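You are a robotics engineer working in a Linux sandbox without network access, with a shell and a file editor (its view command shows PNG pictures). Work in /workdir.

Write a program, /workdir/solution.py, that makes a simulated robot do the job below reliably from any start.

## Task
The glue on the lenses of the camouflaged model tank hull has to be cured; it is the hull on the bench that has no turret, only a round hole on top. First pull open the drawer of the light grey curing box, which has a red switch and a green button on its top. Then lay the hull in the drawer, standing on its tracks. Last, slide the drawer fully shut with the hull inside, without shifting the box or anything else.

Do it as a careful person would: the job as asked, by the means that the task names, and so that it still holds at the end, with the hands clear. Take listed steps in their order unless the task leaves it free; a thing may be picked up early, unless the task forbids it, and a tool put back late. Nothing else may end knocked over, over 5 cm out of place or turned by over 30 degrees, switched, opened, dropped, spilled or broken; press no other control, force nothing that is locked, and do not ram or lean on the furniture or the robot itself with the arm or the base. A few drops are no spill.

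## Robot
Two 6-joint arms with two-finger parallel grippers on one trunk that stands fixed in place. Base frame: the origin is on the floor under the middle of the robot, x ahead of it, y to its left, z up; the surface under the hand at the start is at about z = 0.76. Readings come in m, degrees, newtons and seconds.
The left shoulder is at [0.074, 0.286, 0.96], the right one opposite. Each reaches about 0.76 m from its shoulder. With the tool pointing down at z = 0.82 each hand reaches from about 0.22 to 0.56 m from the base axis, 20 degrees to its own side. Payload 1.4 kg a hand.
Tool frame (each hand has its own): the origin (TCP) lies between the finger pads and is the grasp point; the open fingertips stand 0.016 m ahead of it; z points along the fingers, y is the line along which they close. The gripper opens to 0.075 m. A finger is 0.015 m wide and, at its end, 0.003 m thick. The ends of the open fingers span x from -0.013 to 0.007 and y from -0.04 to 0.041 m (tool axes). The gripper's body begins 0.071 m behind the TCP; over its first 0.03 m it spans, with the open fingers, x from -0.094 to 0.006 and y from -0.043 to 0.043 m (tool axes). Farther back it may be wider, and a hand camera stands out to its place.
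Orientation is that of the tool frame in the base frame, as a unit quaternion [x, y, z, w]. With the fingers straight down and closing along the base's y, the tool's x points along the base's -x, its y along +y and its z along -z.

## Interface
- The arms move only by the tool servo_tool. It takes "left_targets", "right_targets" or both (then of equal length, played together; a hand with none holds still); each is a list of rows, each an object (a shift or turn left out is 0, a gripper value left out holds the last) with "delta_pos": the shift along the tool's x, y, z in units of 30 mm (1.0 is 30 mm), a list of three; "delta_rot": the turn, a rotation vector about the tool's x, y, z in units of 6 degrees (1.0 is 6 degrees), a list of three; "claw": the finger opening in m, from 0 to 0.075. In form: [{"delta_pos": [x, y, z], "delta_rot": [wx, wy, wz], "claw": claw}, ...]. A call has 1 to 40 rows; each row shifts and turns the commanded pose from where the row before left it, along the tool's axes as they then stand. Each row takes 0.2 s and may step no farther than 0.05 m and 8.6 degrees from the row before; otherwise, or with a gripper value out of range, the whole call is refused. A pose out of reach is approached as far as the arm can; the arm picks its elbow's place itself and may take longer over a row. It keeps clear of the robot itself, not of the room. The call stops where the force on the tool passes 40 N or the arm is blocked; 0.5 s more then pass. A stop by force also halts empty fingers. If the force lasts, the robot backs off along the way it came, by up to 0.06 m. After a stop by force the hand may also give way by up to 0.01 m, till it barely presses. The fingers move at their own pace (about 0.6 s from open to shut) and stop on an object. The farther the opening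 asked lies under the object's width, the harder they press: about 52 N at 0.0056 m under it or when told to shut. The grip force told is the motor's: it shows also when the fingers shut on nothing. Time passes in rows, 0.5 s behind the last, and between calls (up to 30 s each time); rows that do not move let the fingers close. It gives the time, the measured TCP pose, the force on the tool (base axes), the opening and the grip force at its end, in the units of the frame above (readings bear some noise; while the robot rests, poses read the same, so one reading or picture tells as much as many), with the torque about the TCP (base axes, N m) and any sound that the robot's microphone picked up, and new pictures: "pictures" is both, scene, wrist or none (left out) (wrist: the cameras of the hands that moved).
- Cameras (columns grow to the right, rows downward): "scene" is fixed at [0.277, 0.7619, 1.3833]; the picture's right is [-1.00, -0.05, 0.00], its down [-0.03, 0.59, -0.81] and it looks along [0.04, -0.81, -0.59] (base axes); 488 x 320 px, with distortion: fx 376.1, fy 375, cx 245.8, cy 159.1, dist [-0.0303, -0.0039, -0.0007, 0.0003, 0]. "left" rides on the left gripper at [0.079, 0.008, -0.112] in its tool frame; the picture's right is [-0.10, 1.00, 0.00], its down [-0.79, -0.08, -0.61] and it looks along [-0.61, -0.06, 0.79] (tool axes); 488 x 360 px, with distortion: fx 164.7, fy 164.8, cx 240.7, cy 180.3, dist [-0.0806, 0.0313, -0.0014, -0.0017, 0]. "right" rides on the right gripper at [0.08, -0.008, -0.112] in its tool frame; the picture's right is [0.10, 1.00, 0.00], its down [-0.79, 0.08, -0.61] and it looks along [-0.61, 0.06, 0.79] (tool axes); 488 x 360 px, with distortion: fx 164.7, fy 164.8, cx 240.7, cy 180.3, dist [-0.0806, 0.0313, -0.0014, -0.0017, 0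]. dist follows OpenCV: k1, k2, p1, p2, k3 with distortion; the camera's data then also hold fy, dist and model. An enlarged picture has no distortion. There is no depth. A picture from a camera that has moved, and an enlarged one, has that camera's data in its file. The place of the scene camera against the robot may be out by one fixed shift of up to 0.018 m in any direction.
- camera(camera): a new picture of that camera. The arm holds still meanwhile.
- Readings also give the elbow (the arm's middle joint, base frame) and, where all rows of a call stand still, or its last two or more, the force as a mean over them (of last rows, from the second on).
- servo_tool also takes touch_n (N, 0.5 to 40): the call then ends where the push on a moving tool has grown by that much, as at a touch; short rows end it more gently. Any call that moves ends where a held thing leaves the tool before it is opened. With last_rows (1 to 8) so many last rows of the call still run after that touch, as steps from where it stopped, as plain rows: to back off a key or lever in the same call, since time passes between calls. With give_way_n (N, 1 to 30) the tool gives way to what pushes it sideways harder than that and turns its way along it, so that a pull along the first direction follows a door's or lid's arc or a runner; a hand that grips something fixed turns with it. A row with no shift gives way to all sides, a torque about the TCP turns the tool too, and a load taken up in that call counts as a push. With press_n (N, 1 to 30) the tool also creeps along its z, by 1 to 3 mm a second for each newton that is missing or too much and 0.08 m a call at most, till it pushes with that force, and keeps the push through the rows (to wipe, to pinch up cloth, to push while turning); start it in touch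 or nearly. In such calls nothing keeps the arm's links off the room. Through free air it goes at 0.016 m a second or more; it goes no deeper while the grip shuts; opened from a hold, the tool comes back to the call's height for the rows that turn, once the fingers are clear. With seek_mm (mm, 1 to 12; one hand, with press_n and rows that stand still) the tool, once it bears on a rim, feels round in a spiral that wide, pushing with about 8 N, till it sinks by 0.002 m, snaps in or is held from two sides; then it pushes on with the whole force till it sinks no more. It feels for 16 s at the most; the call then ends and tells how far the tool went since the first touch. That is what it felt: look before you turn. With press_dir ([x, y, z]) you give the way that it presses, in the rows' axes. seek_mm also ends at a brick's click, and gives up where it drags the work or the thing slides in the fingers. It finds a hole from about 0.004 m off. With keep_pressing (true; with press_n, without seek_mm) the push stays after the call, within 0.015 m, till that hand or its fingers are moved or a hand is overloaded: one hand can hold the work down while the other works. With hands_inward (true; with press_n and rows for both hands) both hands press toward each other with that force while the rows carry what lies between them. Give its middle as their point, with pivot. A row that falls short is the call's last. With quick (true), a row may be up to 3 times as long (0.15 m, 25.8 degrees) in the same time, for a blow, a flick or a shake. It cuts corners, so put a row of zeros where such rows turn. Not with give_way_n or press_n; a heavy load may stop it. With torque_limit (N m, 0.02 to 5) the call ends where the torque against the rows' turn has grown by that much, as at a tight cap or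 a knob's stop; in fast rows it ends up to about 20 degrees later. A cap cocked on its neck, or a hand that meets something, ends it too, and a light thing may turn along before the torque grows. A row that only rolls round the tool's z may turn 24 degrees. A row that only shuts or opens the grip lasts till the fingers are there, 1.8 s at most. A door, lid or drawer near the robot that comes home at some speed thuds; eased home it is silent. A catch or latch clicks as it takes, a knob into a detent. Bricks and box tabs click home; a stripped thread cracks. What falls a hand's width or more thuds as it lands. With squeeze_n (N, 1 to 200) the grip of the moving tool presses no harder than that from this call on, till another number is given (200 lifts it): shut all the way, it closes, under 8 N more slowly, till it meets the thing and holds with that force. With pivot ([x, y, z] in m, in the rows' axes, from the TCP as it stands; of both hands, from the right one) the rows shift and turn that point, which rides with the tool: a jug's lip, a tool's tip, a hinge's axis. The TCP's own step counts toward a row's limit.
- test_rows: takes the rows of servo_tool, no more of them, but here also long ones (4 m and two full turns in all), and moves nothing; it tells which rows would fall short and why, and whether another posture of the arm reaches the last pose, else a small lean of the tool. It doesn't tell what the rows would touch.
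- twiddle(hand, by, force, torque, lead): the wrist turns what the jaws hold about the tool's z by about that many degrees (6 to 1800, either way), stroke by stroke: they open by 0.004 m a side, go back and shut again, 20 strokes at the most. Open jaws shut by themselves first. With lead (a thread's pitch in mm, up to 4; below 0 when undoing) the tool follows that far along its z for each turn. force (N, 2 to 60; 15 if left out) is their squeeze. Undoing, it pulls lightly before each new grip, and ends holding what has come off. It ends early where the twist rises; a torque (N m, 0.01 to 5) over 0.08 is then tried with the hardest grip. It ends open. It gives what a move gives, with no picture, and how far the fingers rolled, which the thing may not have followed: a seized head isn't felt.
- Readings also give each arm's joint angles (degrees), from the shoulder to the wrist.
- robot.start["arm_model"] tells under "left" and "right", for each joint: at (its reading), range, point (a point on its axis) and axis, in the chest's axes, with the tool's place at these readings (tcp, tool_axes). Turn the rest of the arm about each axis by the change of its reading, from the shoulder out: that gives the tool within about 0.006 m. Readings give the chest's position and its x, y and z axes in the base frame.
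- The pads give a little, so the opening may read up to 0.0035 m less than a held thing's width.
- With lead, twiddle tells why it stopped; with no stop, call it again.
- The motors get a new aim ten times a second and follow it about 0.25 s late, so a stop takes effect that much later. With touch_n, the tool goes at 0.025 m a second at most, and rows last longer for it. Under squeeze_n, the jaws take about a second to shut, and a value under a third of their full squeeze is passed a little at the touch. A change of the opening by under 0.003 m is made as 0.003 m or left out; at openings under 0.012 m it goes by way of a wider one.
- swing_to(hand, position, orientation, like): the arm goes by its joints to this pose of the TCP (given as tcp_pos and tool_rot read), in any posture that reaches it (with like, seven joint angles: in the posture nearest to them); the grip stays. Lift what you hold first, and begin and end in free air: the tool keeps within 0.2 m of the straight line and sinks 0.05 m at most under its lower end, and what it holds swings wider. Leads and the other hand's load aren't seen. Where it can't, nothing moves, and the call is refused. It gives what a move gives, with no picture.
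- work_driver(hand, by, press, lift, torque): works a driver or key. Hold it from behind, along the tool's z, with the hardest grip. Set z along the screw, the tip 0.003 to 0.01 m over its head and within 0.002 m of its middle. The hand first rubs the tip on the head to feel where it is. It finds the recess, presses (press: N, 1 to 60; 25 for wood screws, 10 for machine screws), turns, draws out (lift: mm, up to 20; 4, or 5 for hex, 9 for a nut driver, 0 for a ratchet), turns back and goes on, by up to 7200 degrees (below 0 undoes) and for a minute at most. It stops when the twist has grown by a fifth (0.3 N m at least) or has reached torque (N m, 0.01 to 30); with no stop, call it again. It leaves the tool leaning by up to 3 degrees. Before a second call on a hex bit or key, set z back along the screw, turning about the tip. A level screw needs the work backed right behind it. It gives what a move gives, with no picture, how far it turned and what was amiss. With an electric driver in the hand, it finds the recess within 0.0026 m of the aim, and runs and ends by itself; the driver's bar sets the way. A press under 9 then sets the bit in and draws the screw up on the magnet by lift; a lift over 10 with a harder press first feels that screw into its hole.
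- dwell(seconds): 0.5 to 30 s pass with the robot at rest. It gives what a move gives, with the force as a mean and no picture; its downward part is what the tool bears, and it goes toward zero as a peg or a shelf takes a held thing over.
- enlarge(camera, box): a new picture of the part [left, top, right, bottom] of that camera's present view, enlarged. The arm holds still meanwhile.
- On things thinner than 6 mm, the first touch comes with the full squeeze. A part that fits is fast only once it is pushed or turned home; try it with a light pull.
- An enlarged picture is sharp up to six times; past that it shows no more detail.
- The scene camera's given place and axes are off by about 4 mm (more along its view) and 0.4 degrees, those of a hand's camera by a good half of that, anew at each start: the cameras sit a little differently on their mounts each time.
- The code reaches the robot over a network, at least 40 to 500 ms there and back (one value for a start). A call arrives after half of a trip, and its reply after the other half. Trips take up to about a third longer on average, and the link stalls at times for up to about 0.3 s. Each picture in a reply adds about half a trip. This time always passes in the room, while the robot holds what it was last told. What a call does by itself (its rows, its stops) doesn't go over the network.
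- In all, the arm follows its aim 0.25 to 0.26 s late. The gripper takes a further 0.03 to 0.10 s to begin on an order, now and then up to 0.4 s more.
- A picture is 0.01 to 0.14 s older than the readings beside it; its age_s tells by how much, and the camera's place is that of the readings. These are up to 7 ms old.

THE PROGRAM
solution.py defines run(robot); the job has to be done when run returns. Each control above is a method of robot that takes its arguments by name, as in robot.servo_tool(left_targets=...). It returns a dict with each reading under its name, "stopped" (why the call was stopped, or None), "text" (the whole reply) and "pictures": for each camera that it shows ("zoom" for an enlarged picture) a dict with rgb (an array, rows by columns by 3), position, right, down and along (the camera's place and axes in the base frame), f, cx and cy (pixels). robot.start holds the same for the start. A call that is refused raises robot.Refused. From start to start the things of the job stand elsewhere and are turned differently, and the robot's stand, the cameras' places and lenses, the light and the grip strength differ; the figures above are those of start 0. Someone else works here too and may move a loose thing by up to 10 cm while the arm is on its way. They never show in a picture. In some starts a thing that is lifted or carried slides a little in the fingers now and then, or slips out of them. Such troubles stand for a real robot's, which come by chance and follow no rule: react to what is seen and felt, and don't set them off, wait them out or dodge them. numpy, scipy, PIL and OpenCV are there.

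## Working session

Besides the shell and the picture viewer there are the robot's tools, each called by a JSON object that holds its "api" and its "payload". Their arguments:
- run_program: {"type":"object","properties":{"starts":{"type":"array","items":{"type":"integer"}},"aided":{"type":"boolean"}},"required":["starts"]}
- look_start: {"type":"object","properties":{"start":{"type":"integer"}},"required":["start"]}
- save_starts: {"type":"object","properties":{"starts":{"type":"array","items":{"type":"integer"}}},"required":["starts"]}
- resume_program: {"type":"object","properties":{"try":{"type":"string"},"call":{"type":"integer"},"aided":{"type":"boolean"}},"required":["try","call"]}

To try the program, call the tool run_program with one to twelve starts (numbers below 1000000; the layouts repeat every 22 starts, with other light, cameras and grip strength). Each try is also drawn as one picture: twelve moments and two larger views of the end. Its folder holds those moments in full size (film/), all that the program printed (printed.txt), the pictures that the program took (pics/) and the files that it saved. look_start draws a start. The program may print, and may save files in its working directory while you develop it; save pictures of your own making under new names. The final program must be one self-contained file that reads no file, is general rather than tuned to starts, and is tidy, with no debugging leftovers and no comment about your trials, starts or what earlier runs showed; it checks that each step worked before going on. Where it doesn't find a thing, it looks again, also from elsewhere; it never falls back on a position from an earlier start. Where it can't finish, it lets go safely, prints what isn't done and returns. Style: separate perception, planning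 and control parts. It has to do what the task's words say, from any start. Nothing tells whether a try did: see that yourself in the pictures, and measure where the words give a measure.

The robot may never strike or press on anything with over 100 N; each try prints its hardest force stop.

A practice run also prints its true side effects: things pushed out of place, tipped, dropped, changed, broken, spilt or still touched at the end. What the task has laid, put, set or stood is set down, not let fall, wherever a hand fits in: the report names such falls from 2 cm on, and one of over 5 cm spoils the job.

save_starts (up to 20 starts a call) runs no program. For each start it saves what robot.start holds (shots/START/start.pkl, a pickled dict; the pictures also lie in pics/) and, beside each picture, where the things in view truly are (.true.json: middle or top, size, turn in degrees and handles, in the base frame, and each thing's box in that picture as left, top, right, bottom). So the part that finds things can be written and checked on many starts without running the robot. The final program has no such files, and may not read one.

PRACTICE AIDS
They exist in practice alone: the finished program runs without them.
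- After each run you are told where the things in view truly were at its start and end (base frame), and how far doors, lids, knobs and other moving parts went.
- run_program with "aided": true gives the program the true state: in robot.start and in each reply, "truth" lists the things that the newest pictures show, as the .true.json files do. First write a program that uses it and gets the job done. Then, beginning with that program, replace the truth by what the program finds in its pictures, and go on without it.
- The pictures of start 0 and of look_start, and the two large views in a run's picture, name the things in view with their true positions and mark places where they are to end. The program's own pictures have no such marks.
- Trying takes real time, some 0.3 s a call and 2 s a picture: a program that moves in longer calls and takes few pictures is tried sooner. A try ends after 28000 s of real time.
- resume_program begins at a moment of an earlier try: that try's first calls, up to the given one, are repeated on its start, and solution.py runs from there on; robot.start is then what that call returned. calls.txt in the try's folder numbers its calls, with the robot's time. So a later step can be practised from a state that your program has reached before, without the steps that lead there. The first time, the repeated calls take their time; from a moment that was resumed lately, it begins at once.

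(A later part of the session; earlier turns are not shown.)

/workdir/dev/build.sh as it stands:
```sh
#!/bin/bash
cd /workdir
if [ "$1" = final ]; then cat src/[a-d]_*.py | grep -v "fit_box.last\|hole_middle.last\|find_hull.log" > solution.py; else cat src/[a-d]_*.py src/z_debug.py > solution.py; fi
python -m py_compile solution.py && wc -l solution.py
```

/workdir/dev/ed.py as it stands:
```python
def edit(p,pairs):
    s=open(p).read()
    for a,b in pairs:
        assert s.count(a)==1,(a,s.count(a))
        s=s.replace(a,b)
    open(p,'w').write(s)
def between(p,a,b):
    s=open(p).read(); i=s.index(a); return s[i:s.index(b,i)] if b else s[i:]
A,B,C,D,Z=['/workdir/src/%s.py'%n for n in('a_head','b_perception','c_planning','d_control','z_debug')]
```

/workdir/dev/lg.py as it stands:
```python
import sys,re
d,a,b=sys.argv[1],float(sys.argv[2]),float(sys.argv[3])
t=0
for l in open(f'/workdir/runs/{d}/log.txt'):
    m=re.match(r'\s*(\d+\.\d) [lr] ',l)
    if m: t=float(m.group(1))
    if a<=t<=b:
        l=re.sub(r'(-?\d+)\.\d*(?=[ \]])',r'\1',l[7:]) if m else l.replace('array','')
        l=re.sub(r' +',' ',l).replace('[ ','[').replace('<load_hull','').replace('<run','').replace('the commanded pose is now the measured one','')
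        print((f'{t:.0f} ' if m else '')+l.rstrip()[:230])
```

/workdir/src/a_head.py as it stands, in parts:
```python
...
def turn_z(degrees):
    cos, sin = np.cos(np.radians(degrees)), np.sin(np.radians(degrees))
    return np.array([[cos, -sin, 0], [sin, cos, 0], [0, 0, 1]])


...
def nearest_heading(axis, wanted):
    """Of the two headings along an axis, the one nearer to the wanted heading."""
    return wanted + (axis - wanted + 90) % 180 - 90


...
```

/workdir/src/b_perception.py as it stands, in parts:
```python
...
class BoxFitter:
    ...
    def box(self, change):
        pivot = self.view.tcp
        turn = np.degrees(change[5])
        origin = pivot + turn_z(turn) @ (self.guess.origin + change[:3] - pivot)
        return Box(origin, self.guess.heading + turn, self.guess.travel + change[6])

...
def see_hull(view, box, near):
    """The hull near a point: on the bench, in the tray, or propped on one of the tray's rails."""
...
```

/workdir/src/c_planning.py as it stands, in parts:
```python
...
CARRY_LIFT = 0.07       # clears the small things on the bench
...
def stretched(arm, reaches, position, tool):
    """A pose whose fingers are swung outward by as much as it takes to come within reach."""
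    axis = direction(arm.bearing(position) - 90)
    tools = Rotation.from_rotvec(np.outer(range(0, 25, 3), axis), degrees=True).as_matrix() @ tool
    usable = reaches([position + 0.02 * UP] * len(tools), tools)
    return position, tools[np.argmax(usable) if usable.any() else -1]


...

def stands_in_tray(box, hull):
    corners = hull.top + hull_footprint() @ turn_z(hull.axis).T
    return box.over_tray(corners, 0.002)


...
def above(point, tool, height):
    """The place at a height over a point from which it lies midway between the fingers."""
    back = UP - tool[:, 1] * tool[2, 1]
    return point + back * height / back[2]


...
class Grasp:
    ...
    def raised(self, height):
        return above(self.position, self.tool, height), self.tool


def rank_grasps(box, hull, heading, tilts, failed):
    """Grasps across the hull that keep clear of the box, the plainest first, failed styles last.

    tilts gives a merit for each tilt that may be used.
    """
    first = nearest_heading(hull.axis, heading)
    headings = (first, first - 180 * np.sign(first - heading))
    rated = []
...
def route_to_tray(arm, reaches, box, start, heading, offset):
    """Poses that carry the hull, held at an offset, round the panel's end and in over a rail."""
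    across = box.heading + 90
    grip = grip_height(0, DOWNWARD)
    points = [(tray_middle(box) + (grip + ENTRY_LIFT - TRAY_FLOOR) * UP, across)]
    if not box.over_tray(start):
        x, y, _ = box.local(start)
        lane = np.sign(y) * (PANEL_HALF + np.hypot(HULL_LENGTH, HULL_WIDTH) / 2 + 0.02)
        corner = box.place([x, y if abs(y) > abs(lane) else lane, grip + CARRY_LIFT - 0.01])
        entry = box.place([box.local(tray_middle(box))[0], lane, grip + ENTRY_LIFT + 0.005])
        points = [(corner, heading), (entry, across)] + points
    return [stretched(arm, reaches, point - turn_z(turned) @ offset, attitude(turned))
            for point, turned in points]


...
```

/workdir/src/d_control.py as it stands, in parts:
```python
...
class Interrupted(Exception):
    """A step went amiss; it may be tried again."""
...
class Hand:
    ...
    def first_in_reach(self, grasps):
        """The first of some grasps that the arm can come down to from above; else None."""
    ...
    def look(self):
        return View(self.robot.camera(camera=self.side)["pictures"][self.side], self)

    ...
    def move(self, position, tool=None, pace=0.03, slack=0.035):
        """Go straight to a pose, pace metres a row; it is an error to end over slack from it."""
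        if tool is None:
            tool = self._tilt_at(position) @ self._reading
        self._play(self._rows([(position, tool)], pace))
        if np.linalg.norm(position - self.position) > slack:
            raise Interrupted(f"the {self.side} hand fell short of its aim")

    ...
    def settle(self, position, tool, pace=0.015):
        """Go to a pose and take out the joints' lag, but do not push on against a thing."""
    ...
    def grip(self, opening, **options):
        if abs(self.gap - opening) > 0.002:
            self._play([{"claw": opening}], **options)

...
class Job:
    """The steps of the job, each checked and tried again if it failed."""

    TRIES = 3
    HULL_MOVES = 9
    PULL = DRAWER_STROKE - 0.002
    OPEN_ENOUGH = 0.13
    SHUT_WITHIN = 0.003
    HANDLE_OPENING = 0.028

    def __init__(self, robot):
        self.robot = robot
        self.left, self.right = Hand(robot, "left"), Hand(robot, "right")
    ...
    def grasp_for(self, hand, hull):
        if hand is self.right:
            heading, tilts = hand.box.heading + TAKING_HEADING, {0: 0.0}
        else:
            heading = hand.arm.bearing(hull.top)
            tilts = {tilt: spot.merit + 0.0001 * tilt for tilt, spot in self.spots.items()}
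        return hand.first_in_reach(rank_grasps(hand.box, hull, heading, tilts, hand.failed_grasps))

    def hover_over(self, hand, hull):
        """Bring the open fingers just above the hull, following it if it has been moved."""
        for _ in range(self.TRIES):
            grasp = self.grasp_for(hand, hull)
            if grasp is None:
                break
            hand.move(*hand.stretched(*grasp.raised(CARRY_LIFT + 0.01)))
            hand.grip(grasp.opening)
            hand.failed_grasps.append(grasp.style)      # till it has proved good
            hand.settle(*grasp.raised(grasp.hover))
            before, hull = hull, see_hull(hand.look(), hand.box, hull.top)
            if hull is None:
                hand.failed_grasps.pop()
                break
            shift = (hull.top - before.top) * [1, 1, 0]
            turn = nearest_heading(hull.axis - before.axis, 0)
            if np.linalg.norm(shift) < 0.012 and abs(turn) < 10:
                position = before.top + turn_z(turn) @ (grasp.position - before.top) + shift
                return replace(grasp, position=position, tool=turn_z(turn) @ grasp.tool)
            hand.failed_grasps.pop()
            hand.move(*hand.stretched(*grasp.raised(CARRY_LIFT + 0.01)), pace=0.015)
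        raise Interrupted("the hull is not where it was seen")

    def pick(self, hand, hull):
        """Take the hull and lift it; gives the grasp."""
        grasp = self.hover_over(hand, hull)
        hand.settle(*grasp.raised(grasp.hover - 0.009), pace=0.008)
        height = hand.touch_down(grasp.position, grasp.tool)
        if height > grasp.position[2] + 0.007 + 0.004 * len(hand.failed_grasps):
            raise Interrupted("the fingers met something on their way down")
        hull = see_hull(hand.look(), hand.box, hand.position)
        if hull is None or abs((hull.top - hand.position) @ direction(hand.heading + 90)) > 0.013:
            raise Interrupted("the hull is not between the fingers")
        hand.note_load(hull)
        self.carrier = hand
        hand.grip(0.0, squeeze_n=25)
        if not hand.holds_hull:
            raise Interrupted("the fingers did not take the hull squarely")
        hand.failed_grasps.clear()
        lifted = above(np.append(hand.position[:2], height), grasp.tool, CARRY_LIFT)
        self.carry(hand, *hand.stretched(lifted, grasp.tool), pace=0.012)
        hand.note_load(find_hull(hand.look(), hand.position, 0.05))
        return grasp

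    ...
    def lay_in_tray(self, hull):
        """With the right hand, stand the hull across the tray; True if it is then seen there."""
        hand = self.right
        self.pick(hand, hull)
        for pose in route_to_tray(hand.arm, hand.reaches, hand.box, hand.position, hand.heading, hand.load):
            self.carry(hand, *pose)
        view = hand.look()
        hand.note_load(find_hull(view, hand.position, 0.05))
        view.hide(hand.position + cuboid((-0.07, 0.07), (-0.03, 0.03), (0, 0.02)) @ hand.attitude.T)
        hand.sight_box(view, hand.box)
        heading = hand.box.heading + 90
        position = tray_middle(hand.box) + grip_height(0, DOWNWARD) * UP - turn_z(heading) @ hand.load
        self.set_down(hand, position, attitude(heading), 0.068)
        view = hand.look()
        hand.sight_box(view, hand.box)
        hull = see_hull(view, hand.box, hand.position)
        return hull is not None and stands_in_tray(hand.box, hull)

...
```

{"api": "run_program", "payload": {"starts": [122,131,127,129]}}

```text
start 122: the program ran to its end; ended at 306 s after 214 calls; force stops 0; side effects: none; picture: runs/018_start122/film.png
truly, at the start (base frame, m): curing box drawer middle [0.649, -0.23, 0.782], slid to 0.0 (shut 0.0, open 0.15); model tank hull middle [0.454, 0.344, 0.771], turned 179.0 degrees; outlet box switch middle [0.4, -0.595, 0.801], turned to -8.0 degrees (shut 8.0, open -8.0); curing box plug middle [0.485, -0.595, 0.812], turned 180.0 degrees; black tweezers leaf middle [0.372, 0.07, 0.764], turned to -0.0 degrees (shut 0.0, open 2.0); black tweezers middle [0.377, 0.078, 0.764], turned 82.0 degrees; curing box cord middle [0.517, -0.424, 0.775]; fume fan plug middle [0.59, -0.595, 0.812], turned 180.0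 degrees; taped glue stand middle [0.477, 0.161, 0.779], turned -97.0 degrees; holographic foil sheet middle [0.495, 0.059, 0.76], its own corners [[0.432, 0.085, 0.76], [0.449, 0.008, 0.765], [0.558, 0.032, 0.76], [0.541, 0.11, 0.76]], 100% lying open; used foil sheet middle [0.51, -0.012, 0.76], its own corners [[0.459, 0.007, 0.76], [0.473, -0.051, 0.76], [0.56, -0.031, 0.76], [0.547, 0.028, 0.76]], 100% lying open; small parts tin middle [0.53, 0.134, 0.769], turned -90.0 degrees; fume fan cord middle [0.615, -0.457, 0.779]; foil offcut middle [0.608, 0.201, 0.76], its own corners [[0.58, 0.241, 0.76], [0.589, 0.157, 0.76], [0.633, 0.161, 0.76], [0.635, 0.247, 0.76]], 100% lying open
truly, at the end (base frame, m): curing box drawer middle [0.649, -0.23, 0.782], slid to 0.0 (shut 0.0, open 0.15); model tank hull middle [0.666, -0.223, 0.783], turned 0.0 degrees; curing box cord middle [0.517, -0.424, 0.775]; outlet box switch middle [0.4, -0.595, 0.801], turned to -8.0 degrees (shut 8.0, open -8.0); taped glue stand middle [0.477, 0.161, 0.779], turned -97.0 degrees; curing box plug middle [0.485, -0.595, 0.812], turned 180.0 degrees; curing box start button middle [0.645, -0.29, 0.867], slid to -0.0 (shut 0.0, open 0.004); nearly empty bag of model parts middle [0.475, 0.554, 0.765]; model stowage box middle [0.555, 0.23, 0.761], turned 20.0 degrees; foil snippet middle [0.566, 0.208, 0.76], its own corners [[0.558, 0.217, 0.76], [0.556, 0.201, 0.76], [0.574, 0.199, 0.76], [0.576, 0.215, 0.76]], 100% lying open; black tweezers leaf middle [0.372, 0.07, 0.764], turned to -0.0 degrees (shut 0.0, open 2.0); black tweezers middle [0.377, 0.078, 0.764], turned 82.0 degrees; fume fan cord middle [0.615, -0.457, 0.779]; small parts tin middle [0.53, 0.134, 0.769], turned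 -90.0 degrees; curing box power switch middle [0.645, -0.165, 0.866], turned to 8.0 degrees (shut 8.0, open -8.0); foil offcut middle [0.608, 0.201, 0.76], its own corners [[0.58, 0.241, 0.76], [0.589, 0.157, 0.76], [0.633, 0.161, 0.76], [0.635, 0.247, 0.76]], 100% lying open
truly, parts that move: curing box drawer slides from 0 (shut) to 150 (open) mm: 0 at the start, 0 to 144.2 on the way, 0 at the end; outlet box switch turns from 8 (shut) to -8 (open) degrees: -8 at the start, -8 to -8 on the way, -8 at the end; black tweezers leaf turns from 0 (shut) to 2 (open) degrees: -0 at the start, -0 to -0 on the way, -0 at the end; curing box start button slides from 0 (shut) to 4 (open) mm: -0 at the start, -0 to -0 on the way, -0 at the end; curing box power switch turns from 8 (shut) to -8 (open) degrees: 8 at the start, 8 to 8 on the way, 8 at the end; fume fan switch turns from 8 (shut) to -8 (open) degrees: 8 at the start, 8 to 8 on the way, 8 at the end; fan rotor turns from 0 (shut) to 360 (open) degrees: 0 at the start, 0 to 0 on the way, 0 at the end; top bench pedestal drawer slides from 0 (shut) to 455 (open) mm: 0 at the start, 0 to 0 on the way, 0 at the end
Moving the hull: the right hand stopped: stopped in row 6 (right hand): the held thing left the tool; the commanded pose is now the measured one.
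Moving the hull: the hull slipped (hook).
Moving the hull: the right hand stopped: stopped in row 4 (right hand): the held thing left the tool; the commanded pose is now the measured one.
Done: the hull stands in the shut drawer.

start 131: the program ran to its end; ended at 231 s after 150 calls; force stops 0; side effects: none; picture: runs/018_start131/film.png
truly, at the start (base frame, m): curing box drawer middle [0.599, -0.23, 0.782], slid to 0.0 (shut 0.0, open 0.15); model tank hull middle [0.465, 0.363, 0.771], turned -113.0 degrees; black tweezers leaf middle [0.322, 0.07, 0.764], turned to -0.0 degrees (shut 0.0, open 2.0); black tweezers middle [0.327, 0.078, 0.764], turned 82.0 degrees; glue needle middle [0.429, 0.159, 0.795], turned -90.0 degrees; curing box start button middle [0.595, -0.29, 0.867], slid to -0.0 (shut 0.0, open 0.004); model road wheel middle [0.33, -0.016, 0.762], turned 22.0 degrees; model road wheel middle [0.316, -0.018, 0.762], turned 50.0 degrees; taped glue stand middle [0.427, 0.161, 0.779], turned -97.0 degrees; clear backing film middle [0.388, 0.004, 0.76], its own corners [[0.371, 0.026, 0.76], [0.384, -0.023, 0.76], [0.405, -0.017, 0.76], [0.392, 0.031, 0.76]], 100% lying open; curing box cord middle [0.467, -0.424, 0.775]; holographic foil sheet middle [0.445, 0.059, 0.76], its own corners [[0.382, 0.085, 0.76], [0.399, 0.008, 0.765], [0.508, 0.032, 0.76], [0.491, 0.11, 0.76]], 100% lying open; small parts tin middle [0.48, 0.134, 0.769], turned -90.0 degrees; curing box power switch middle [0.595, -0.165, 0.866], turned to 8.0 degrees (shut 8.0, open -8.0); used foil sheet middle [0.46, -0.012, 0.76], its own corners [[0.409, 0.007, 0.76], [0.423, -0.051, 0.76], [0.51, -0.031, 0.76], [0.497, 0.028, 0.76]], 100%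 lying open; curing box middle [0.65, -0.23, 0.812], turned -90.0 degrees
truly, at the end (base frame, m): curing box drawer middle [0.599, -0.23, 0.782], slid to 0.0 (shut 0.0, open 0.15); model tank hull middle [0.627, -0.238, 0.783], turned 179.0 degrees; curing box cord middle [0.467, -0.424, 0.775]; glue needle middle [0.429, 0.159, 0.795], turned -90.0 degrees; curing box start button middle [0.595, -0.29, 0.867], slid to -0.0 (shut 0.0, open 0.004); taped glue stand middle [0.427, 0.161, 0.779], turned -97.0 degrees; outlet box switch middle [0.35, -0.595, 0.801], turned to -8.0 degrees (shut 8.0, open -8.0); model stowage box middle [0.505, 0.23, 0.761], turned 20.0 degrees; curing box plug middle [0.435, -0.595, 0.812], turned 180.0 degrees; rolled tape scrap middle [0.462, 0.166, 0.762], turned 7.0 degrees; nearly empty bag of model parts middle [0.425, 0.554, 0.765]; model road wheel middle [0.476, 0.172, 0.762], turned -69.0 degrees; fume fan cord middle [0.565, -0.457, 0.779]; foil snippet middle [0.516, 0.208, 0.76], its own corners [[0.508, 0.217, 0.76], [0.506, 0.201, 0.76], [0.524, 0.199, 0.76], [0.526, 0.215, 0.76]], 100% lying open; foil snippet middle [0.515, 0.188, 0.76], its own corners [[0.505, 0.192, 0.76], [0.507, 0.18, 0.76], [0.525, 0.184, 0.76], [0.523, 0.196, 0.76]], 100% lying open; curing box power switch middle [0.595, -0.165, 0.866], turned to 8.0 degrees (shut 8.0, open -8.0)
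truly, parts that move: curing box drawer slides from 0 (shut) to 150 (open) mm: 0 at the start, 0 to 146.3 on the way, 0 at the end; black tweezers leaf turns from 0 (shut) to 2 (open) degrees: -0 at the start, -0 to -0 on the way, -0 at the end; curing box start button slides from 0 (shut) to 4 (open) mm: -0 at the start, -0 to -0 on the way, -0 at the end; curing box power switch turns from 8 (shut) to -8 (open) degrees: 8 at the start, 8 to 8 on the way, 8 at the end; outlet box switch turns from 8 (shut) to -8 (open) degrees: -8 at the start, -8 to -8 on the way, -8 at the end; fume fan switch turns from 8 (shut) to -8 (open) degrees: 8 at the start, 8 to 8 on the way, 8 at the end; fan rotor turns from 0 (shut) to 360 (open) degrees: 0 at the start, 0 to 0 on the way, 0 at the end
Moving the hull: the hull slipped (hook).
Done: the hull stands in the shut drawer.

start 127: the program ran to its end; ended at 416 s after 306 calls; force stops 0; side effects: none; picture: runs/018_start127/film.png
truly, at the start (base frame, m): curing box drawer middle [0.649, -0.28, 0.782], slid to 0.0 (shut 0.0, open 0.15); model tank hull middle [0.46, 0.332, 0.771], turned 19.0 degrees; black tweezers leaf middle [0.372, 0.021, 0.764], turned to -0.0 degrees (shut 0.0, open 2.0); black tweezers middle [0.377, 0.028, 0.764], turned 82.0 degrees; taped glue stand middle [0.477, 0.111, 0.779], turned -97.0 degrees; holographic foil sheet middle [0.495, 0.009, 0.76], its own corners [[0.432, 0.036, 0.76], [0.449, -0.042, 0.765], [0.558, -0.018, 0.76], [0.541, 0.06, 0.76]], 100% lying open; used foil sheet middle [0.51, -0.062, 0.76], its own corners [[0.459, -0.043, 0.76], [0.473, -0.101, 0.76], [0.56, -0.081, 0.76], [0.547, -0.022, 0.76]], 100% lying open; small parts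 tin middle [0.53, 0.084, 0.769], turned -90.0 degrees; curing box power switch middle [0.645, -0.215, 0.866], turned to 8.0 degrees (shut 8.0, open -8.0); curing box cord middle [0.517, -0.473, 0.775]; curing box start button middle [0.645, -0.34, 0.867], slid to -0.0 (shut 0.0, open 0.004); foil snippet middle [0.566, 0.158, 0.76], its own corners [[0.558, 0.167, 0.76], [0.556, 0.151, 0.76], [0.574, 0.149, 0.76], [0.576, 0.165, 0.76]], 100% lying open; foil offcut middle [0.608, 0.152, 0.76], its own corners [[0.58, 0.191, 0.76], [0.589, 0.107, 0.76], [0.633, 0.111, 0.76], [0.635, 0.197, 0.76]], 100% lying open; curing box middle [0.7, -0.28, 0.812], turned -90.0 degrees; outlet box switch middle [0.4, -0.645, 0.801], turned to -8.0 degrees (shut 8.0, open -8.0)
truly, at the end (base frame, m): curing box drawer middle [0.649, -0.28, 0.782], slid to 0.0 (shut 0.0, open 0.15); model tank hull middle [0.674, -0.278, 0.783], turned 2.0 degrees; curing box cord middle [0.517, -0.473, 0.775]; nearly empty bag of model parts middle [0.475, 0.504, 0.765]; curing box start button middle [0.645, -0.34, 0.867], slid to -0.0 (shut 0.0, open 0.004); taped glue stand middle [0.477, 0.111, 0.779], turned -97.0 degrees; outlet box switch middle [0.4, -0.645, 0.801], turned to -8.0 degrees (shut 8.0, open -8.0); model road wheel middle [0.366, -0.068, 0.762], turned 50.0 degrees; model road wheel middle [0.38, -0.066, 0.762], turned 22.0 degrees; curing box plug middle [0.485, -0.645, 0.812], turned 180.0 degrees; foil snippet middle [0.566, 0.158, 0.76], its own corners [[0.558, 0.167, 0.76], [0.556, 0.151, 0.76], [0.574, 0.149, 0.76], [0.576, 0.165, 0.76]], 100% lying open; fume fan cord middle [0.615, -0.507, 0.779]; dusting brush middle [0.612, 0.495, 0.765], turned -86.0 degrees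; clear backing film middle [0.438, -0.046, 0.76], its own corners [[0.421, -0.024, 0.76], [0.434, -0.073, 0.76], [0.455, -0.067, 0.76], [0.442, -0.019, 0.76]], 100% lying open; small parts tin middle [0.53, 0.084, 0.769], turned -90.0 degrees; black tweezers leaf middle [0.372, 0.021, 0.764], turned to -0.0 degrees (shut 0.0, open 2.0)
truly, parts that move: curing box drawer slides from 0 (shut) to 150 (open) mm: 0 at the start, 0 to 145.4 on the way, 0 at the end; black tweezers leaf turns from 0 (shut) to 2 (open) degrees: -0 at the start, -0 to -0 on the way, -0 at the end; curing box power switch turns from 8 (shut) to -8 (open) degrees: 8 at the start, 8 to 8 on the way, 8 at the end; curing box start button slides from 0 (shut) to 4 (open) mm: -0 at the start, -0 to -0 on the way, -0 at the end; outlet box switch turns from 8 (shut) to -8 (open) degrees: -8 at the start, -8 to -8 on the way, -8 at the end; fume fan switch turns from 8 (shut) to -8 (open) degrees: 8 at the start, 8 to 8 on the way, 8 at the end; fan rotor turns from 0 (shut) to 360 (open) degrees: 0 at the start, 0 to 0 on the way, 0 at the end; top bench pedestal drawer slides from 0 (shut) to 455 (open) mm: 0 at the start, 0 to 0 on the way, 0 at the end
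Moving the hull: the left hand stopped: stopped in row 5 (left hand): the held thing left the tool; the commanded pose is now the measured one.
Moving the hull: the left hand stopped: stopped in row 6 (left hand): the held thing left the tool; the commanded pose is now the measured one.
Moving the hull: the hull slipped (hook).
Moving the hull: the right hand stopped: stopped in row 6 (right hand): the held thing left the tool; the commanded pose is now the measured one.
Moving the hull: the right hand fell short of its aim.
Done: the hull stands in the shut drawer.

start 129: the program ran to its end; ended at 333 s after 248 calls; force stops 0; side effects: none; picture: runs/018_start129/film.png
truly, at the start (base frame, m): curing box drawer middle [0.649, -0.23, 0.782], slid to 0.0 (shut 0.0, open 0.15); model tank hull middle [0.498, 0.321, 0.771], turned -73.0 degrees; black tweezers leaf middle [0.372, 0.07, 0.764], turned to -0.0 degrees (shut 0.0, open 2.0); black tweezers middle [0.377, 0.078, 0.764], turned 82.0 degrees; model road wheel middle [0.366, -0.018, 0.762], turned 50.0 degrees; model road wheel middle [0.38, -0.016, 0.762], turned 22.0 degrees; taped glue stand middle [0.477, 0.161, 0.779], turned -97.0 degrees; holographic foil sheet middle [0.495, 0.059, 0.76], its own corners [[0.432, 0.085, 0.76], [0.449, 0.008, 0.765], [0.558, 0.032, 0.76], [0.541, 0.11, 0.76]], 100% lying open; used foil sheet middle [0.51, -0.012, 0.76], its own corners [[0.459, 0.007, 0.76], [0.473, -0.051, 0.76], [0.56, -0.031, 0.76], [0.547, 0.028, 0.76]], 100% lying open; small parts tin middle [0.53, 0.134, 0.769], turned -90.0 degrees; curing box cord middle [0.517, -0.424, 0.775]; curing box start button middle [0.645, -0.29, 0.867], slid to -0.0 (shut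 0.0, open 0.004); foil snippet middle [0.566, 0.208, 0.76], its own corners [[0.558, 0.217, 0.76], [0.556, 0.201, 0.76], [0.574, 0.199, 0.76], [0.576, 0.215, 0.76]], 100% lying open; foil offcut middle [0.608, 0.201, 0.76], its own corners [[0.58, 0.241, 0.76], [0.589, 0.157, 0.76], [0.633, 0.161, 0.76], [0.635, 0.247, 0.76]], 100% lying open; curing box middle [0.7, -0.23, 0.812], turned -90.0 degrees; fume fan cord middle [0.615, -0.457, 0.779]
truly, at the end (base frame, m): curing box drawer middle [0.649, -0.23, 0.782], slid to 0.0 (shut 0.0, open 0.15); model tank hull middle [0.668, -0.23, 0.783], turned 180.0 degrees; curing box cord middle [0.517, -0.424, 0.775]; outlet box switch middle [0.4, -0.595, 0.801], turned to -8.0 degrees (shut 8.0, open -8.0); taped glue stand middle [0.477, 0.161, 0.779], turned -97.0 degrees; curing box plug middle [0.485, -0.595, 0.812], turned 180.0 degrees; nearly empty bag of model parts middle [0.475, 0.554, 0.765]; foil snippet middle [0.566, 0.208, 0.76], its own corners [[0.558, 0.217, 0.76], [0.556, 0.201, 0.76], [0.574, 0.199, 0.76], [0.576, 0.215, 0.76]], 100% lying open; black tweezers leaf middle [0.372, 0.07, 0.764], turned to -0.0 degrees (shut 0.0, open 2.0); black tweezers middle [0.377, 0.078, 0.764], turned 82.0 degrees; fume fan cord middle [0.615, -0.457, 0.779]; small parts tin middle [0.53, 0.134, 0.769], turned -90.0 degrees; foil offcut middle [0.608, 0.201, 0.76], its own corners [[0.58, 0.241, 0.76], [0.589, 0.157, 0.76], [0.633, 0.161, 0.76], [0.635, 0.247, 0.76]], 100% lying open; fume fan plug middle [0.59, -0.595, 0.812], turned 180.0 degrees; show case hood middle [0.47, 0.67, 0.794], turned -93.0 degrees; dusting brush middle [0.612, 0.545, 0.765], turned -86.0 degrees
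truly, parts that move: curing box drawer slides from 0 (shut) to 150 (open) mm: 0 at the start, 0 to 142.3 on the way, 0 at the end; black tweezers leaf turns from 0 (shut) to 2 (open) degrees: -0 at the start, -0 to -0 on the way, -0 at the end; curing box start button slides from 0 (shut) to 4 (open) mm: -0 at the start, -0 to -0 on the way, -0 at the end; outlet box switch turns from 8 (shut) to -8 (open) degrees: -8 at the start, -8 to -8 on the way, -8 at the end; fume fan switch turns from 8 (shut) to -8 (open) degrees: 8 at the start, 8 to 8 on the way, 8 at the end; fan rotor turns from 0 (shut) to 360 (open) degrees: 0 at the start, 0 to 0 on the way, 0 at the end; curing box power switch turns from 8 (shut) to -8 (open) degrees: 8 at the start, 8 to 8 on the way, 8 at the end; top bench pedestal drawer slides from 0 (shut) to 455 (open) mm: 0 at the start, 0 to 0 on the way, 0 at the end
Moving the hull: the right hand stopped: stopped in row 4 (right hand): the held thing left the tool; the commanded pose is now the measured one.
Moving the hull: the hull slipped (hook).
Moving the hull: the right hand stopped: stopped in row 4 (right hand): the held thing left the tool; the commanded pose is now the measured one.
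Moving the hull: something is in the left hand's way.
Done: the hull stands in the shut drawer.
```

```bash
cd /workdir && for s in 122 127 129; do python dev/lg.py 018_start$s 50 999 | grep "touch_down\|grip 0.0 \|carry\|HOOK\|hover_over<pick" | grep -v "settle<\|shift<" | cut -c1-150 | sed 's/<_carry//; s/stopped in row/SLIP row/; s/(.*hand): the held.*//'; echo; done | cut -c1-120
```

```text
63 l [454 342 860] err [1 -0 2] att [87 25 -0] F [-0 0 0] gap 74 hover_over<pick<stage
68 l [448 342 846] err [-3 -0 -11] att [87 26 1] F [-0 -0 -2] gap 74 hover_over<pick<stage
69 l [514 345 867] err [1 1 9] att [86 26 -1] F [-9 -0 -1] gap 74 hover_over<pick<stage
75 l [516 332 776] err [1 -0 3] att [86 25 -0] F [-0 1 2] gap 74 touch_down<pick<stage
 grip 0.0 -> 49.6 22.9 [515.4 332.3 776.2]
82 l [508 331 827] err [-7 -0 -18] att [86 25 2] F [0 0 -3] gap 49 carry<pick<stage
85 l [420 290 853] err [3 -1 5] att [-1 26 -0] F [6 -1 -1] gap 49 carry<stage
90 l [417 -63 853] err [1 4 6] att [-105 25 1] F [-7 7 -1] gap 49 carry<stage
96 l [420 -71 789] err [4 -4 16] att [-106 26 1] F [-0 1 2] gap 49 touch_down<set_down<stage
115 r [418 -70 858] err [0 1 2] att [69 0 0] F [-5 -3 0] gap 74 hover_over<pick<lay_in_tray
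122 r [420 -70 780] err [5 3 9] att [70 1 -1 ] F [-0 0 1] gap 74 touch_down<pick<lay_in_tray
 grip 0.0 -> 49.6 24.8 [417. -73.4 778.2]
130 r [417 -73 835 ] err [0 0 -11] att [70 -0 -0 ] F [0 1 0 ] gap 16 carry<pick<lay_in_tray SLIP row 6 
146 r [417 -72 857] err [-1 1 1] att [67 0 0] F [1 1 1] gap 74 hover_over<pick<lay_in_tray
154 r [417 -72 777] err [1 0 6] att [68 0 -0] F [-2 -1 2] gap 74 touch_down<pick<lay_in_tray
 grip 0.0 -> 49.6 22.3 [416.3 -73.7 778. ]
160 r [414 -76 834] err [-2 -2 -12] att [68 -1 1 ] F [5 2 -3] gap 49 carry<pick<lay_in_tray
162 r [420 -53 845] err [4 2 13] att [68 1 -0] F [3 2 0] gap 49 carry<lay_in_tray
164 r [527 -56 820] err [-3 1 -1] att [88 4 -7] F [-7 -3 -1] gap 49 carry<lay_in_tray
166 r [525 -158 805] err [-2 1 -12] att [89 -0 1 ] F [-6 -2 -2] gap 49 _carry<lay_in_tray
HOOK at [-176.9 73. 50.1]
 grip 0.0 -> 49.3 25.6 [525.4 -158.1 807.7]
 grip 0.0 -> 0.0 23.9 [526.6 -159.5 842.3]
193 r [532 -193 866 ] err [0 1 2] att [82 1 -2] F [-4 -1 0] gap 74 hover_over<pick<lay_in_tray
205 r [532 -198 787] err [5 1 8] att [89 0 -1 ] F [4 1 1] gap 65 touch_down<pick<lay_in_tray
 grip 0.0 -> 49.6 25.6 [530.5 -198.5 789.3]
212 r [525 -199 839] err [-4 -1 -15] att [88 -0 1] F [4 1 -2 ] gap 49 carry<pick<lay_in_tray
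215 r [530 -267 822] err [2 1 6 ] att [88 0 -0] F [-2 0 0] gap 26 carry<lay_in_tray SLIP row 4 
233 r [527 -237 862] err [0 -1 -4] att [87 0 -5 ] F [2 1 0 ] gap 74 hover_over<pick<lay_in_tray
242 r [534 -236 798] err [5 1 15] att [90 0 -8 ] F [1 1 2] gap 65 touch_down<pick<lay_in_tray
 grip 0.0 -> 50.6 21.6 [530.7 -237.8 792.8]
250 r [520 -238 849] err [-3 -0 -8] att [90 0 -5 ] F [-2 -0 -2] gap 50 carry<pick<lay_in_tray
251 r [532 -230 827] err [3 -1 10] att [89 0 -1] F [-12 -2 -1] gap 50 carry<lay_in_tray
256 r [530 -224 794] err [5 1 13] att [88 -0 -1] F [3 1 5] gap 50 touch_down<set_down<lay_in_tray
 grip 0.0 -> 0.0 24.9 [402.7 -226.2 900.8]

60 l [457 333 858 ] err [-0 -0 0] att [-71 25 -0] F [-7 -2 -0] gap 75 hover_over<pick<stage
65 l [460 336 775] err [1 0 2] att [-72 26 0] F [-1 -1 2] gap 75 touch_down<pick<stage
 grip 0.0 -> 49.6 25.3 [457.8 336.3 775.2]
71 l [454 335 820] err [-3 -0 -24] att [-71 26 -1] F [-2 0 -0] gap 21 carry<pick<stage SLIP row 5 
91 l [455 331 856] err [3 -0 -1] att [-73 25 0] F [-7 -3 -0] gap 75 hover_over<pick<stage
98 l [451 334 775] err [-0 0 2] att [-71 26 -0] F [-1 0 3] gap 75 touch_down<pick<stage
 grip 0.0 -> 49.3 26.1 [450.2 334.8 775.2]
104 l [446 334 831] err [-3 -0 -13] att [-71 25 -1] F [-0 0 0 ] gap 16 carry<pick<stage SLIP row 6 
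124 l [447 331 858] err [1 -1 0] att [-68 25 -0] F [-7 -3 -0] gap 74 hover_over<pick<stage
129 l [444 336 775] err [-0 -0 2] att [-65 26 0] F [-4 -1 3] gap 74 touch_down<pick<stage
 grip 0.0 -> 49.6 21.9 [441.8 335.7 774.9]
135 l [437 335 831] err [-4 -0 -13] att [-65 25 -2] F [0 -0 -2] gap 49 carry<pick<stage
138 l [414 297 850] err [0 2 2] att [-1 26 0] F [-0 0 -1 ] gap 49 carry<stage
143 l [423 -109 851] err [9 1 3] att [-108 25 1] F [7 -7 -0] gap 49 carry<stage
149 l [416 -114 786 ] err [2 -3 13] att [-109 26 1] F [-4 3 1] gap 49 touch_down<set_down<stage
168 r [408 -119 858 ] err [-0 2 2 ] att [64 0 0] F [-8 -4 -1 ] gap 74 hover_over<pick<lay_in_tray
174 r [408 -125 777] err [-1 -1 6] att [63 -0 0] F [-2 -0 4] gap 74 touch_down<pick<lay_in_tray
 grip 0.0 -> 49.6 25.2 [410. -125.4 778.1]
180 r [406 -129 833 ] err [-3 -3 -14] att [63 -1 1 ] F [1 1 -2] gap 49 carry<pick<lay_in_tray
182 r [412 -98 845] err [4 1 11] att [64 1 -0] F [-3 -2 -1] gap 49 carry<lay_in_tray
184 r [533 -107 821] err [-3 1 -3] att [86 2 -5] F [-14 -5 -1 ] gap 49 carry<lay_in_tray
185 r [528 -188 809] err [-1 -0 -10] att [86 -0 1] F [-6 -1 -2 ] gap 49 _carry<lay_in_tray
HOOK at [-177.8 90.5 51.3]
 grip 0.0 -> 49.3 25.0 [529.5 -188.7 815.9]
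 grip 0.0 -> 0.0 19.8 [530.9 -188.3 845.5]
211 r [535 -159 846 ] err [-3 0 -10 ] att [105 0 -1] F [9 4 0] gap 75 hover_over<pick<lay_in_tray
216 r [536 -161 836] err [-2 -1 -19] att [105 0 -1 ] F [11 3 0] gap 75 hover_over<pick<lay_in_tray
218 r [524 -156 858] err [-1 -1 -2 ] att [89 0 -5] F [10 4 0 ] gap 75 hover_over<pick<lay_in_tray
227 r [535 -153 780] err [0 2 5 ] att [84 0 -6] F [4 2 3] gap 75 touch_down<pick<lay_in_tray
 grip 0.0 -> 50.2 22.9 [534.2 -154.3 780.1]
234 r [525 -157 837] err [-1 -4 -12 ] att [84 -0 -4] F [-2 -1 0] gap 21 carry<pick<lay_in_tray SLIP row 6 
251 r [526 -145 844] err [-4 4 -11] att [-76 0 -1] F [5 2 -1] gap 74 hover_over<pick<lay_in_tray
257 r [528 -156 828] err [-2 -6 -27] att [-78 -0 -1] F [-9 -1 -1 ] gap 74 hover_over<pick<lay_in_tray
258 r [530 -154 848] err [-0 -3 -7] att [-92 0 -0] F [10 0 -0] gap 74 hover_over<pick<lay_in_tray
267 r [534 -148 775] err [2 1 4] att [-93 -0 0] F [-4 -1 2] gap 74 touch_down<pick<lay_in_tray
 grip 0.0 -> 49.6 22.1 [534.2 -147.8 776.1]
272 r [528 -149 834] err [-5 -1 -10] att [-93 0 -1] F [-5 -1 -2] gap 49 carry<pick<lay_in_tray
274 r [536 -72 845 ] err [3 0 10] att [-93 -0 1] F [-0 -0 -0] gap 49 carry<lay_in_tray
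276 r [535 -79 842 ] err [0 67 17] att [-73 0 1] F [3 1 -1] gap 49 carry<lay_in_tray ['right hand out of reach, approach
281 r [535 -79 782 ] err [1 0 2] att [-73 0 0] F [-2 -0 -0] gap 49 touch_down<let_go
304 l [517 -71 859] err [-3 -1 -1] att [-72 28 7] F [4 -3 1 ] gap 75 hover_over<pick<stage
311 l [531 -67 791 ] err [2 -2 14] att [-73 26 6] F [-1 -0 1] gap 75 touch_down<pick<stage
 grip 0.0 -> 50.2 21.9 [528.1 -65.1 787.1]
317 l [522 -63 838] err [0 4 -14] att [-73 27 7 ] F [6 -4 -1] gap 50 carry<pick<stage
320 l [424 -86 857] err [1 -0 9] att [-109 25 1 ] F [-3 3 -2 ] gap 49 carry<stage
324 l [424 -89 786] err [1 -4 13] att [-110 26 0] F [4 -3 5] gap 49 touch_down<set_down<stage
342 r [411 -121 857] err [-0 0 1] att [61 0 0] F [-6 -3 0] gap 75 hover_over<pick<lay_in_tray
350 r [414 -123 777] err [1 -0 6] att [63 0 -0] F [-5 -2 5] gap 74 touch_down<pick<lay_in_tray
 grip 0.0 -> 49.6 24.6 [413.6 -123.5 778.1]
356 r [410 -125 833] err [-3 -2 -14 ] att [63 -1 0] F [2 1 -2] gap 49 carry<pick<lay_in_tray
358 r [422 -89 845] err [4 0 11] att [63 1 -0] F [-5 -4 -1] gap 49 carry<lay_in_tray
360 r [534 -92 824] err [-3 3 0] att [86 2 -5] F [-8 -3 -1] gap 49 carry<lay_in_tray
362 r [525 -268 809] err [-1 -2 -10] att [86 -0 1] F [9 2 -1] gap 49 carry<lay_in_tray
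366 r [529 -267 792] err [4 0 11] att [87 0 -1] F [5 1 -0] gap 49 touch_down<set_down<lay_in_tray
 grip 0.0 -> 0.0 39.3 [392.2 -278.6 903.6]

56 l [492 313 862] err [2 -3 4] att [13 26 -0] F [1 -0 0] gap 74 hover_over<pick<stage
60 l [486 320 773] err [-0 1 0] att [11 26 0] F [-0 -0 3] gap 74 touch_down<pick<stage
 grip 0.0 -> 49.7 22.2 [488.1 319.9 772.8]
66 l [478 320 827] err [-9 0 -15] att [11 23 0] F [0 -0 -5] gap 49 carry<pick<stage
68 l [426 282 849] err [2 2 2 ] att [-2 26 0] F [3 -0 -1] gap 49 carry<stage
72 l [425 -40 855] err [1 1 7] att [-105 25 1] F [-0 0 -1] gap 49 carry<stage
76 l [425 -46 787] err [1 -3 14] att [-105 27 0] F [1 -0 4] gap 49 touch_down<set_down<stage
95 r [418 -56 857] err [-1 0 1] att [78 0 0] F [-4 -4 -0] gap 74 hover_over<pick<lay_in_tray
101 r [423 -56 777] err [3 3 6] att [79 0 -0] F [0 0 3] gap 74 touch_down<pick<lay_in_tray
 grip 0.0 -> 49.7 22.2 [421.9 -57.5 777.8]
107 r [417 -60 834] err [-4 -2 -13] att [79 -0 1 ] F [1 1 -3] gap 49 carry<pick<lay_in_tray
108 r [420 -55 838] err [1 -0 1] att [79 0 0] F [4 2 -2] gap 49 carry<lay_in_tray
110 r [483 -52 845] err [-36 4 18] att [88 3 -6] F [-2 -0 -0] gap 37 carry<lay_in_tray SLIP row 4 
126 r [478 -24 854] err [-1 2 -1] att [108 1 -5] F [-8 -6 -1] gap 74 hover_over<pick<lay_in_tray
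133 r [485 -30 777] err [1 1 6] att [106 0 -0] F [-1 -1 3] gap 74 touch_down<pick<lay_in_tray
 grip 0.0 -> 49.7 23.4 [487.5 -31.1 778. ]
139 r [484 -31 831 ] err [-3 -0 -16] att [106 1 -3] F [6 5 -0] gap 49 carry<pick<lay_in_tray
140 r [481 -36 837] err [-4 -0 0] att [107 0 -2] F [-3 -1 -2] gap 49 carry<lay_in_tray
141 r [523 -66 836] err [2 1 9] att [93 2 -6] F [-8 -5 -1] gap 49 carry<lay_in_tray
143 r [527 -133 831] err [1 -0 0] att [92 0 -0] F [2 1 0] gap 49 _carry<lay_in_tray
HOOK at [-169.6 99.5 69.9]
 grip 0.0 -> 0.0 44.2 [525.2 -133.8 829.7]
167 r [517 -106 847] err [-2 2 -8] att [-84 0 -1 ] F [-1 -0 -1] gap 74 hover_over<pick<lay_in_tray
174 r [526 -114 775 ] err [0 -0 4 ] att [-84 -0 0] F [1 0 4] gap 74 touch_down<pick<lay_in_tray
 grip 0.0 -> 49.7 22.5 [527.7 -114.3 775.1]
180 r [522 -115 830] err [-5 -1 -14] att [-84 0 -2 ] F [5 1 -2] gap 49 carry<pick<lay_in_tray
182 r [520 -57 838] err [1 -1 1 ] att [-85 -0 2] F [-2 -0 -1] gap 33 carry<lay_in_tray SLIP row 4 
200 l [514 -67 862] err [0 -0 0] att [-76 28 8] F [6 -5 1] gap 74 hover_over<pick<stage
224 l [504 -83 866] err [-1 -1 1 ] att [-73 28 13] F [5 -3 1] gap 74 hover_over<pick<stage
230 l [530 -73 784] err [0 -1 4] att [-75 25 12] F [-2 1 2 ] gap 74 touch_down<pick<stage
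 grip 0.0 -> 51.8 22.6 [530.4 -73.6 784.8]
236 l [515 -72 837] err [-2 5 -17] att [-75 27 12] F [-2 3 -2 ] gap 51 carry<pick<stage
238 l [424 -48 845] err [2 0 -2] att [-105 25 0] F [6 -6 -0] gap 51 carry<stage
242 l [424 -52 789] err [2 -4 16] att [-106 26 1] F [-1 1 5] gap 51 touch_down<set_down<stage
261 r [419 -65 856 ] err [0 2 0 ] att [72 0 0] F [-7 -6 -1] gap 74 hover_over<pick<lay_in_tray
269 r [422 -67 777] err [2 2 6] att [74 0 -0] F [-1 -0 2] gap 74 touch_down<pick<lay_in_tray
 grip 0.0 -> 49.7 22.1 [420.9 -69.2 779.2]
275 r [418 -71 836 ] err [-2 -2 -11] att [74 -1 0] F [0 0 -2] gap 49 carry<pick<lay_in_tray
276 r [420 -68 840 ] err [1 -1 2] att [74 -0 0] F [-2 -2 -1] gap 49 carry<lay_in_tray
278 r [520 -57 839] err [0 4 12] att [92 3 -6] F [5 3 0] gap 49 carry<lay_in_tray
280 r [527 -232 813] err [-2 -0 -8] att [92 -0 1 ] F [-1 0 -1] gap 49 carry<lay_in_tray
284 r [531 -231 800] err [5 0 15] att [93 0 -1] F [-0 0 0] gap 49 touch_down<set_down<lay_in_tray
 grip 0.0 -> 0.0 43.7 [402.2 -236.9 903.9]
```

```bash
cd /workdir && python dev/lg.py 018_start129 194 228 | cut -c1-230
```

```text
194 r [337 -350 983] err [1 -2 3] att [-10 16 -0] F [0 0 1] gap 74 fly<rest<make_way_for<view_from
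198 l [467 -11 953] err [2 2 4] att [-37 28 0] F [-9 7 -4] gap 74 fly<view_from<study_hull<locate_hull
 find_hull v29 (([528.9, -90.8, 781. ]), 105, 0) 1.4/0.85
 find_hull v29 (([528.8, -90.7, 781. ]), 105, 0) 1.4/0.85
 grasp ((0, -0.028, 6), 26, 0.075, 33) of 291
 grasp ((0, -0.028, 6), 26, 0.075, 33) of 291
200 l [514 -67 862] err [0 -0 0] att [-76 28 8] F [6 -5 1] gap 74 hover_over<pick<stage
202 l [514 -66 812] err [-3 -1 -4] att [-75 25 5] F [-3 2 1 ] gap 74 settle<hover_over<pick<stage
203 l [516 -66 819] err [-0 -1 2] att [-75 26 6] F [-0 -0 1] gap 74 settle<hover_over<pick<stage
203 l [518 -65 818] err [0 -0 2] att [-75 26 6 ] F [-0 0 1] gap 74 settle<hover_over<pick<stage
 find_hull v30 (([537.7, -88.7, 781. ]), 104, 0) 2.1/0.90
 find_hull v30 (([537.7, -88.5, 781. ]), 104, 0) 2.1/0.90
205 l [527 -65 818] err [-0 -3 11 ] att [-75 27 7] F [-3 2 3] gap 74 settle<pick<stage ["left hand out of reach, approached as far as the arm can: row 2 (row 2: the arm can't take that pose from this posture; short by 0 m and 0 de
206 l [513 -53 781] err [-14 8 -26] att [-74 22 3] F [1 -1 -4] gap 74 settle<pick<stage ["left hand out of reach, approached as far as the arm can: row 2 (row 2: the arm can't take that pose from this posture; short by 0 m and 1 d
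207 l [521 -58 835] err [7 -4 -54] att [-75 26 6] F [-4 2 0] gap 74 shift<rise<fly<rest ["left hand out of reach, approached as far as the arm can: row 3 (row 3: the arm can't take that pose from this posture; short by 0 m and 0 d
208 l [520 -57 848] err [-0 0 -41] att [-76 26 6] F [-2 1 1] gap 74 shift<rise<fly<rest ["left hand out of reach, approached as far as the arm can: row 2 (row 2: the arm can't take that pose from this posture; short by 0 m and 0 d
209 l [515 -52 846] err [-4 5 -43] att [-75 25 5] F [1 -2 -2 ] gap 74 shift<rise<fly<rest ["left hand out of reach, approached as far as the arm can: row 1 (row 1: the arm can't take that pose from this posture; short by 0 m and 0
213 l [336 348 973] err [0 -0 -6] att [10 14 -0] F [3 0 -1] gap 74 fly<rest<make_way_for<view_from
214 r [408 -237 1040] err [-3 1 -4 ] att [3 34 1 ] F [-5 -2 -3] gap 74 fly<view_from<study_box<locate_box
 find_box v31 [700.3 -218. 760.5] head 1.9 travel 0.0
 fit_box v31 [708. -216.7 756.5] head 2.4 travel 148.4 tilt [0.1 -0. ] score 121 panel 0.93
218 r [340 -348 982] err [4 0 2] att [-10 16 -0] F [0 1 1] gap 74 fly<rest<make_way_for<view_from
222 l [450 -11 961] err [1 3 12] att [-38 28 0] F [-8 7 -4] gap 74 fly<view_from<study_hull<locate_hull
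 find_hull v32 (([527.8, -91.1, 781. ]), 107, 0) 1.4/0.84
 find_hull v32 (([527.9, -91. , 781. ]), 107, 0) 1.4/0.84
 grasp ((0, -0.016, 12), 26, 0.075, 40) of 276
 grasp ((0, -0.016, 12), 26, 0.075, 40) of 276
224 l [504 -83 866] err [-1 -1 1 ] att [-73 28 13] F [5 -3 1] gap 74 hover_over<pick<stage
226 l [512 -83 819] err [-2 -4 -1] att [-73 26 11] F [-10 8 0] gap 74 settle<hover_over<pick<stage
226 l [515 -79 818] err [0 -0 -1] att [-73 26 12] F [0 -1 -0] gap 74 settle<hover_over<pick<stage
 find_hull v33 (([536.6, -86.9, 781. ]), 105, 0) 2.2/0.91
 find_hull v33 (([536.6, -86.9, 781. ]), 105, 0) 2.2/0.91
228 l [526 -73 815] err [0 0 4] att [-74 26 12] F [3 -4 0] gap 74 settle<pick<stage
```

```bash
cd /workdir/dev && python - <<'E'
from ed import *
edit(C,[("    across = box.heading + 90\n","    across = tray_heading(box, heading)\n"),
("def stands_in_tray",'''def tray_heading(box, heading):
    """The heading across the tray to which the right hand turns most easily from its own."""
    return nearest_heading(box.heading + 90, heading + 45)


def stands_in_tray''')])
edit(D,[("        heading = hand.box.heading + 90\n","        heading = tray_heading(hand.box, hand.heading)\n"),
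("HULL_MOVES = 9","HULL_MOVES = 14"),
(between(D,"    def hover_over","    def pick"),'''    def hover_over(self, hand, hull):
        """Bring the open fingers just above the hull, following it if it has been moved."""
        for _ in range(self.TRIES + 1):
            grasp = self.grasp_for(hand, hull)
            if grasp is None:
                raise Interrupted("the hull is out of this hand's reach")
            overhead = hand.stretched(*grasp.raised(CARRY_LIFT + 0.01))
            hand.move(*overhead)
            hand.grip(grasp.opening)
            hand.failed_grasps.append(grasp.style)      # till it has proved good
            hand.settle(*grasp.raised(grasp.hover))
            before, hull = hull, see_hull(hand.look(), hand.box, hull.top)
            grasp = None if hull is None else grasp.corrected(before, hull)
            if grasp is not None and hand.first_in_reach([grasp]):
                return grasp
            hand.failed_grasps.pop()
            if hull is None:
                break
            hand.move(*overhead, pace=0.015)
        raise Interrupted("the hull is not where it was seen")

''')])
edit(C,[('''        return above(self.position, self.tool, height), self.tool
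''','''        return above(self.position, self.tool, height), self.tool

    def corrected(self, before, now):
        """The same grasp after a second look at the hull; None if the two looks differ much."""
        shift, turn = (now.top - before.top) * [1, 1, 0], nearest_heading(now.axis - before.axis, 0)
        if np.linalg.norm(shift) > 0.012 or abs(turn) > 10:
            return None
        position = before.top + shift + turn_z(turn) @ (self.position - before.top)
        return replace(self, position=position, tool=turn_z(turn) @ self.tool)
''')])
E
cd .. && dev/build.sh
```

```text
1344 solution.py
```

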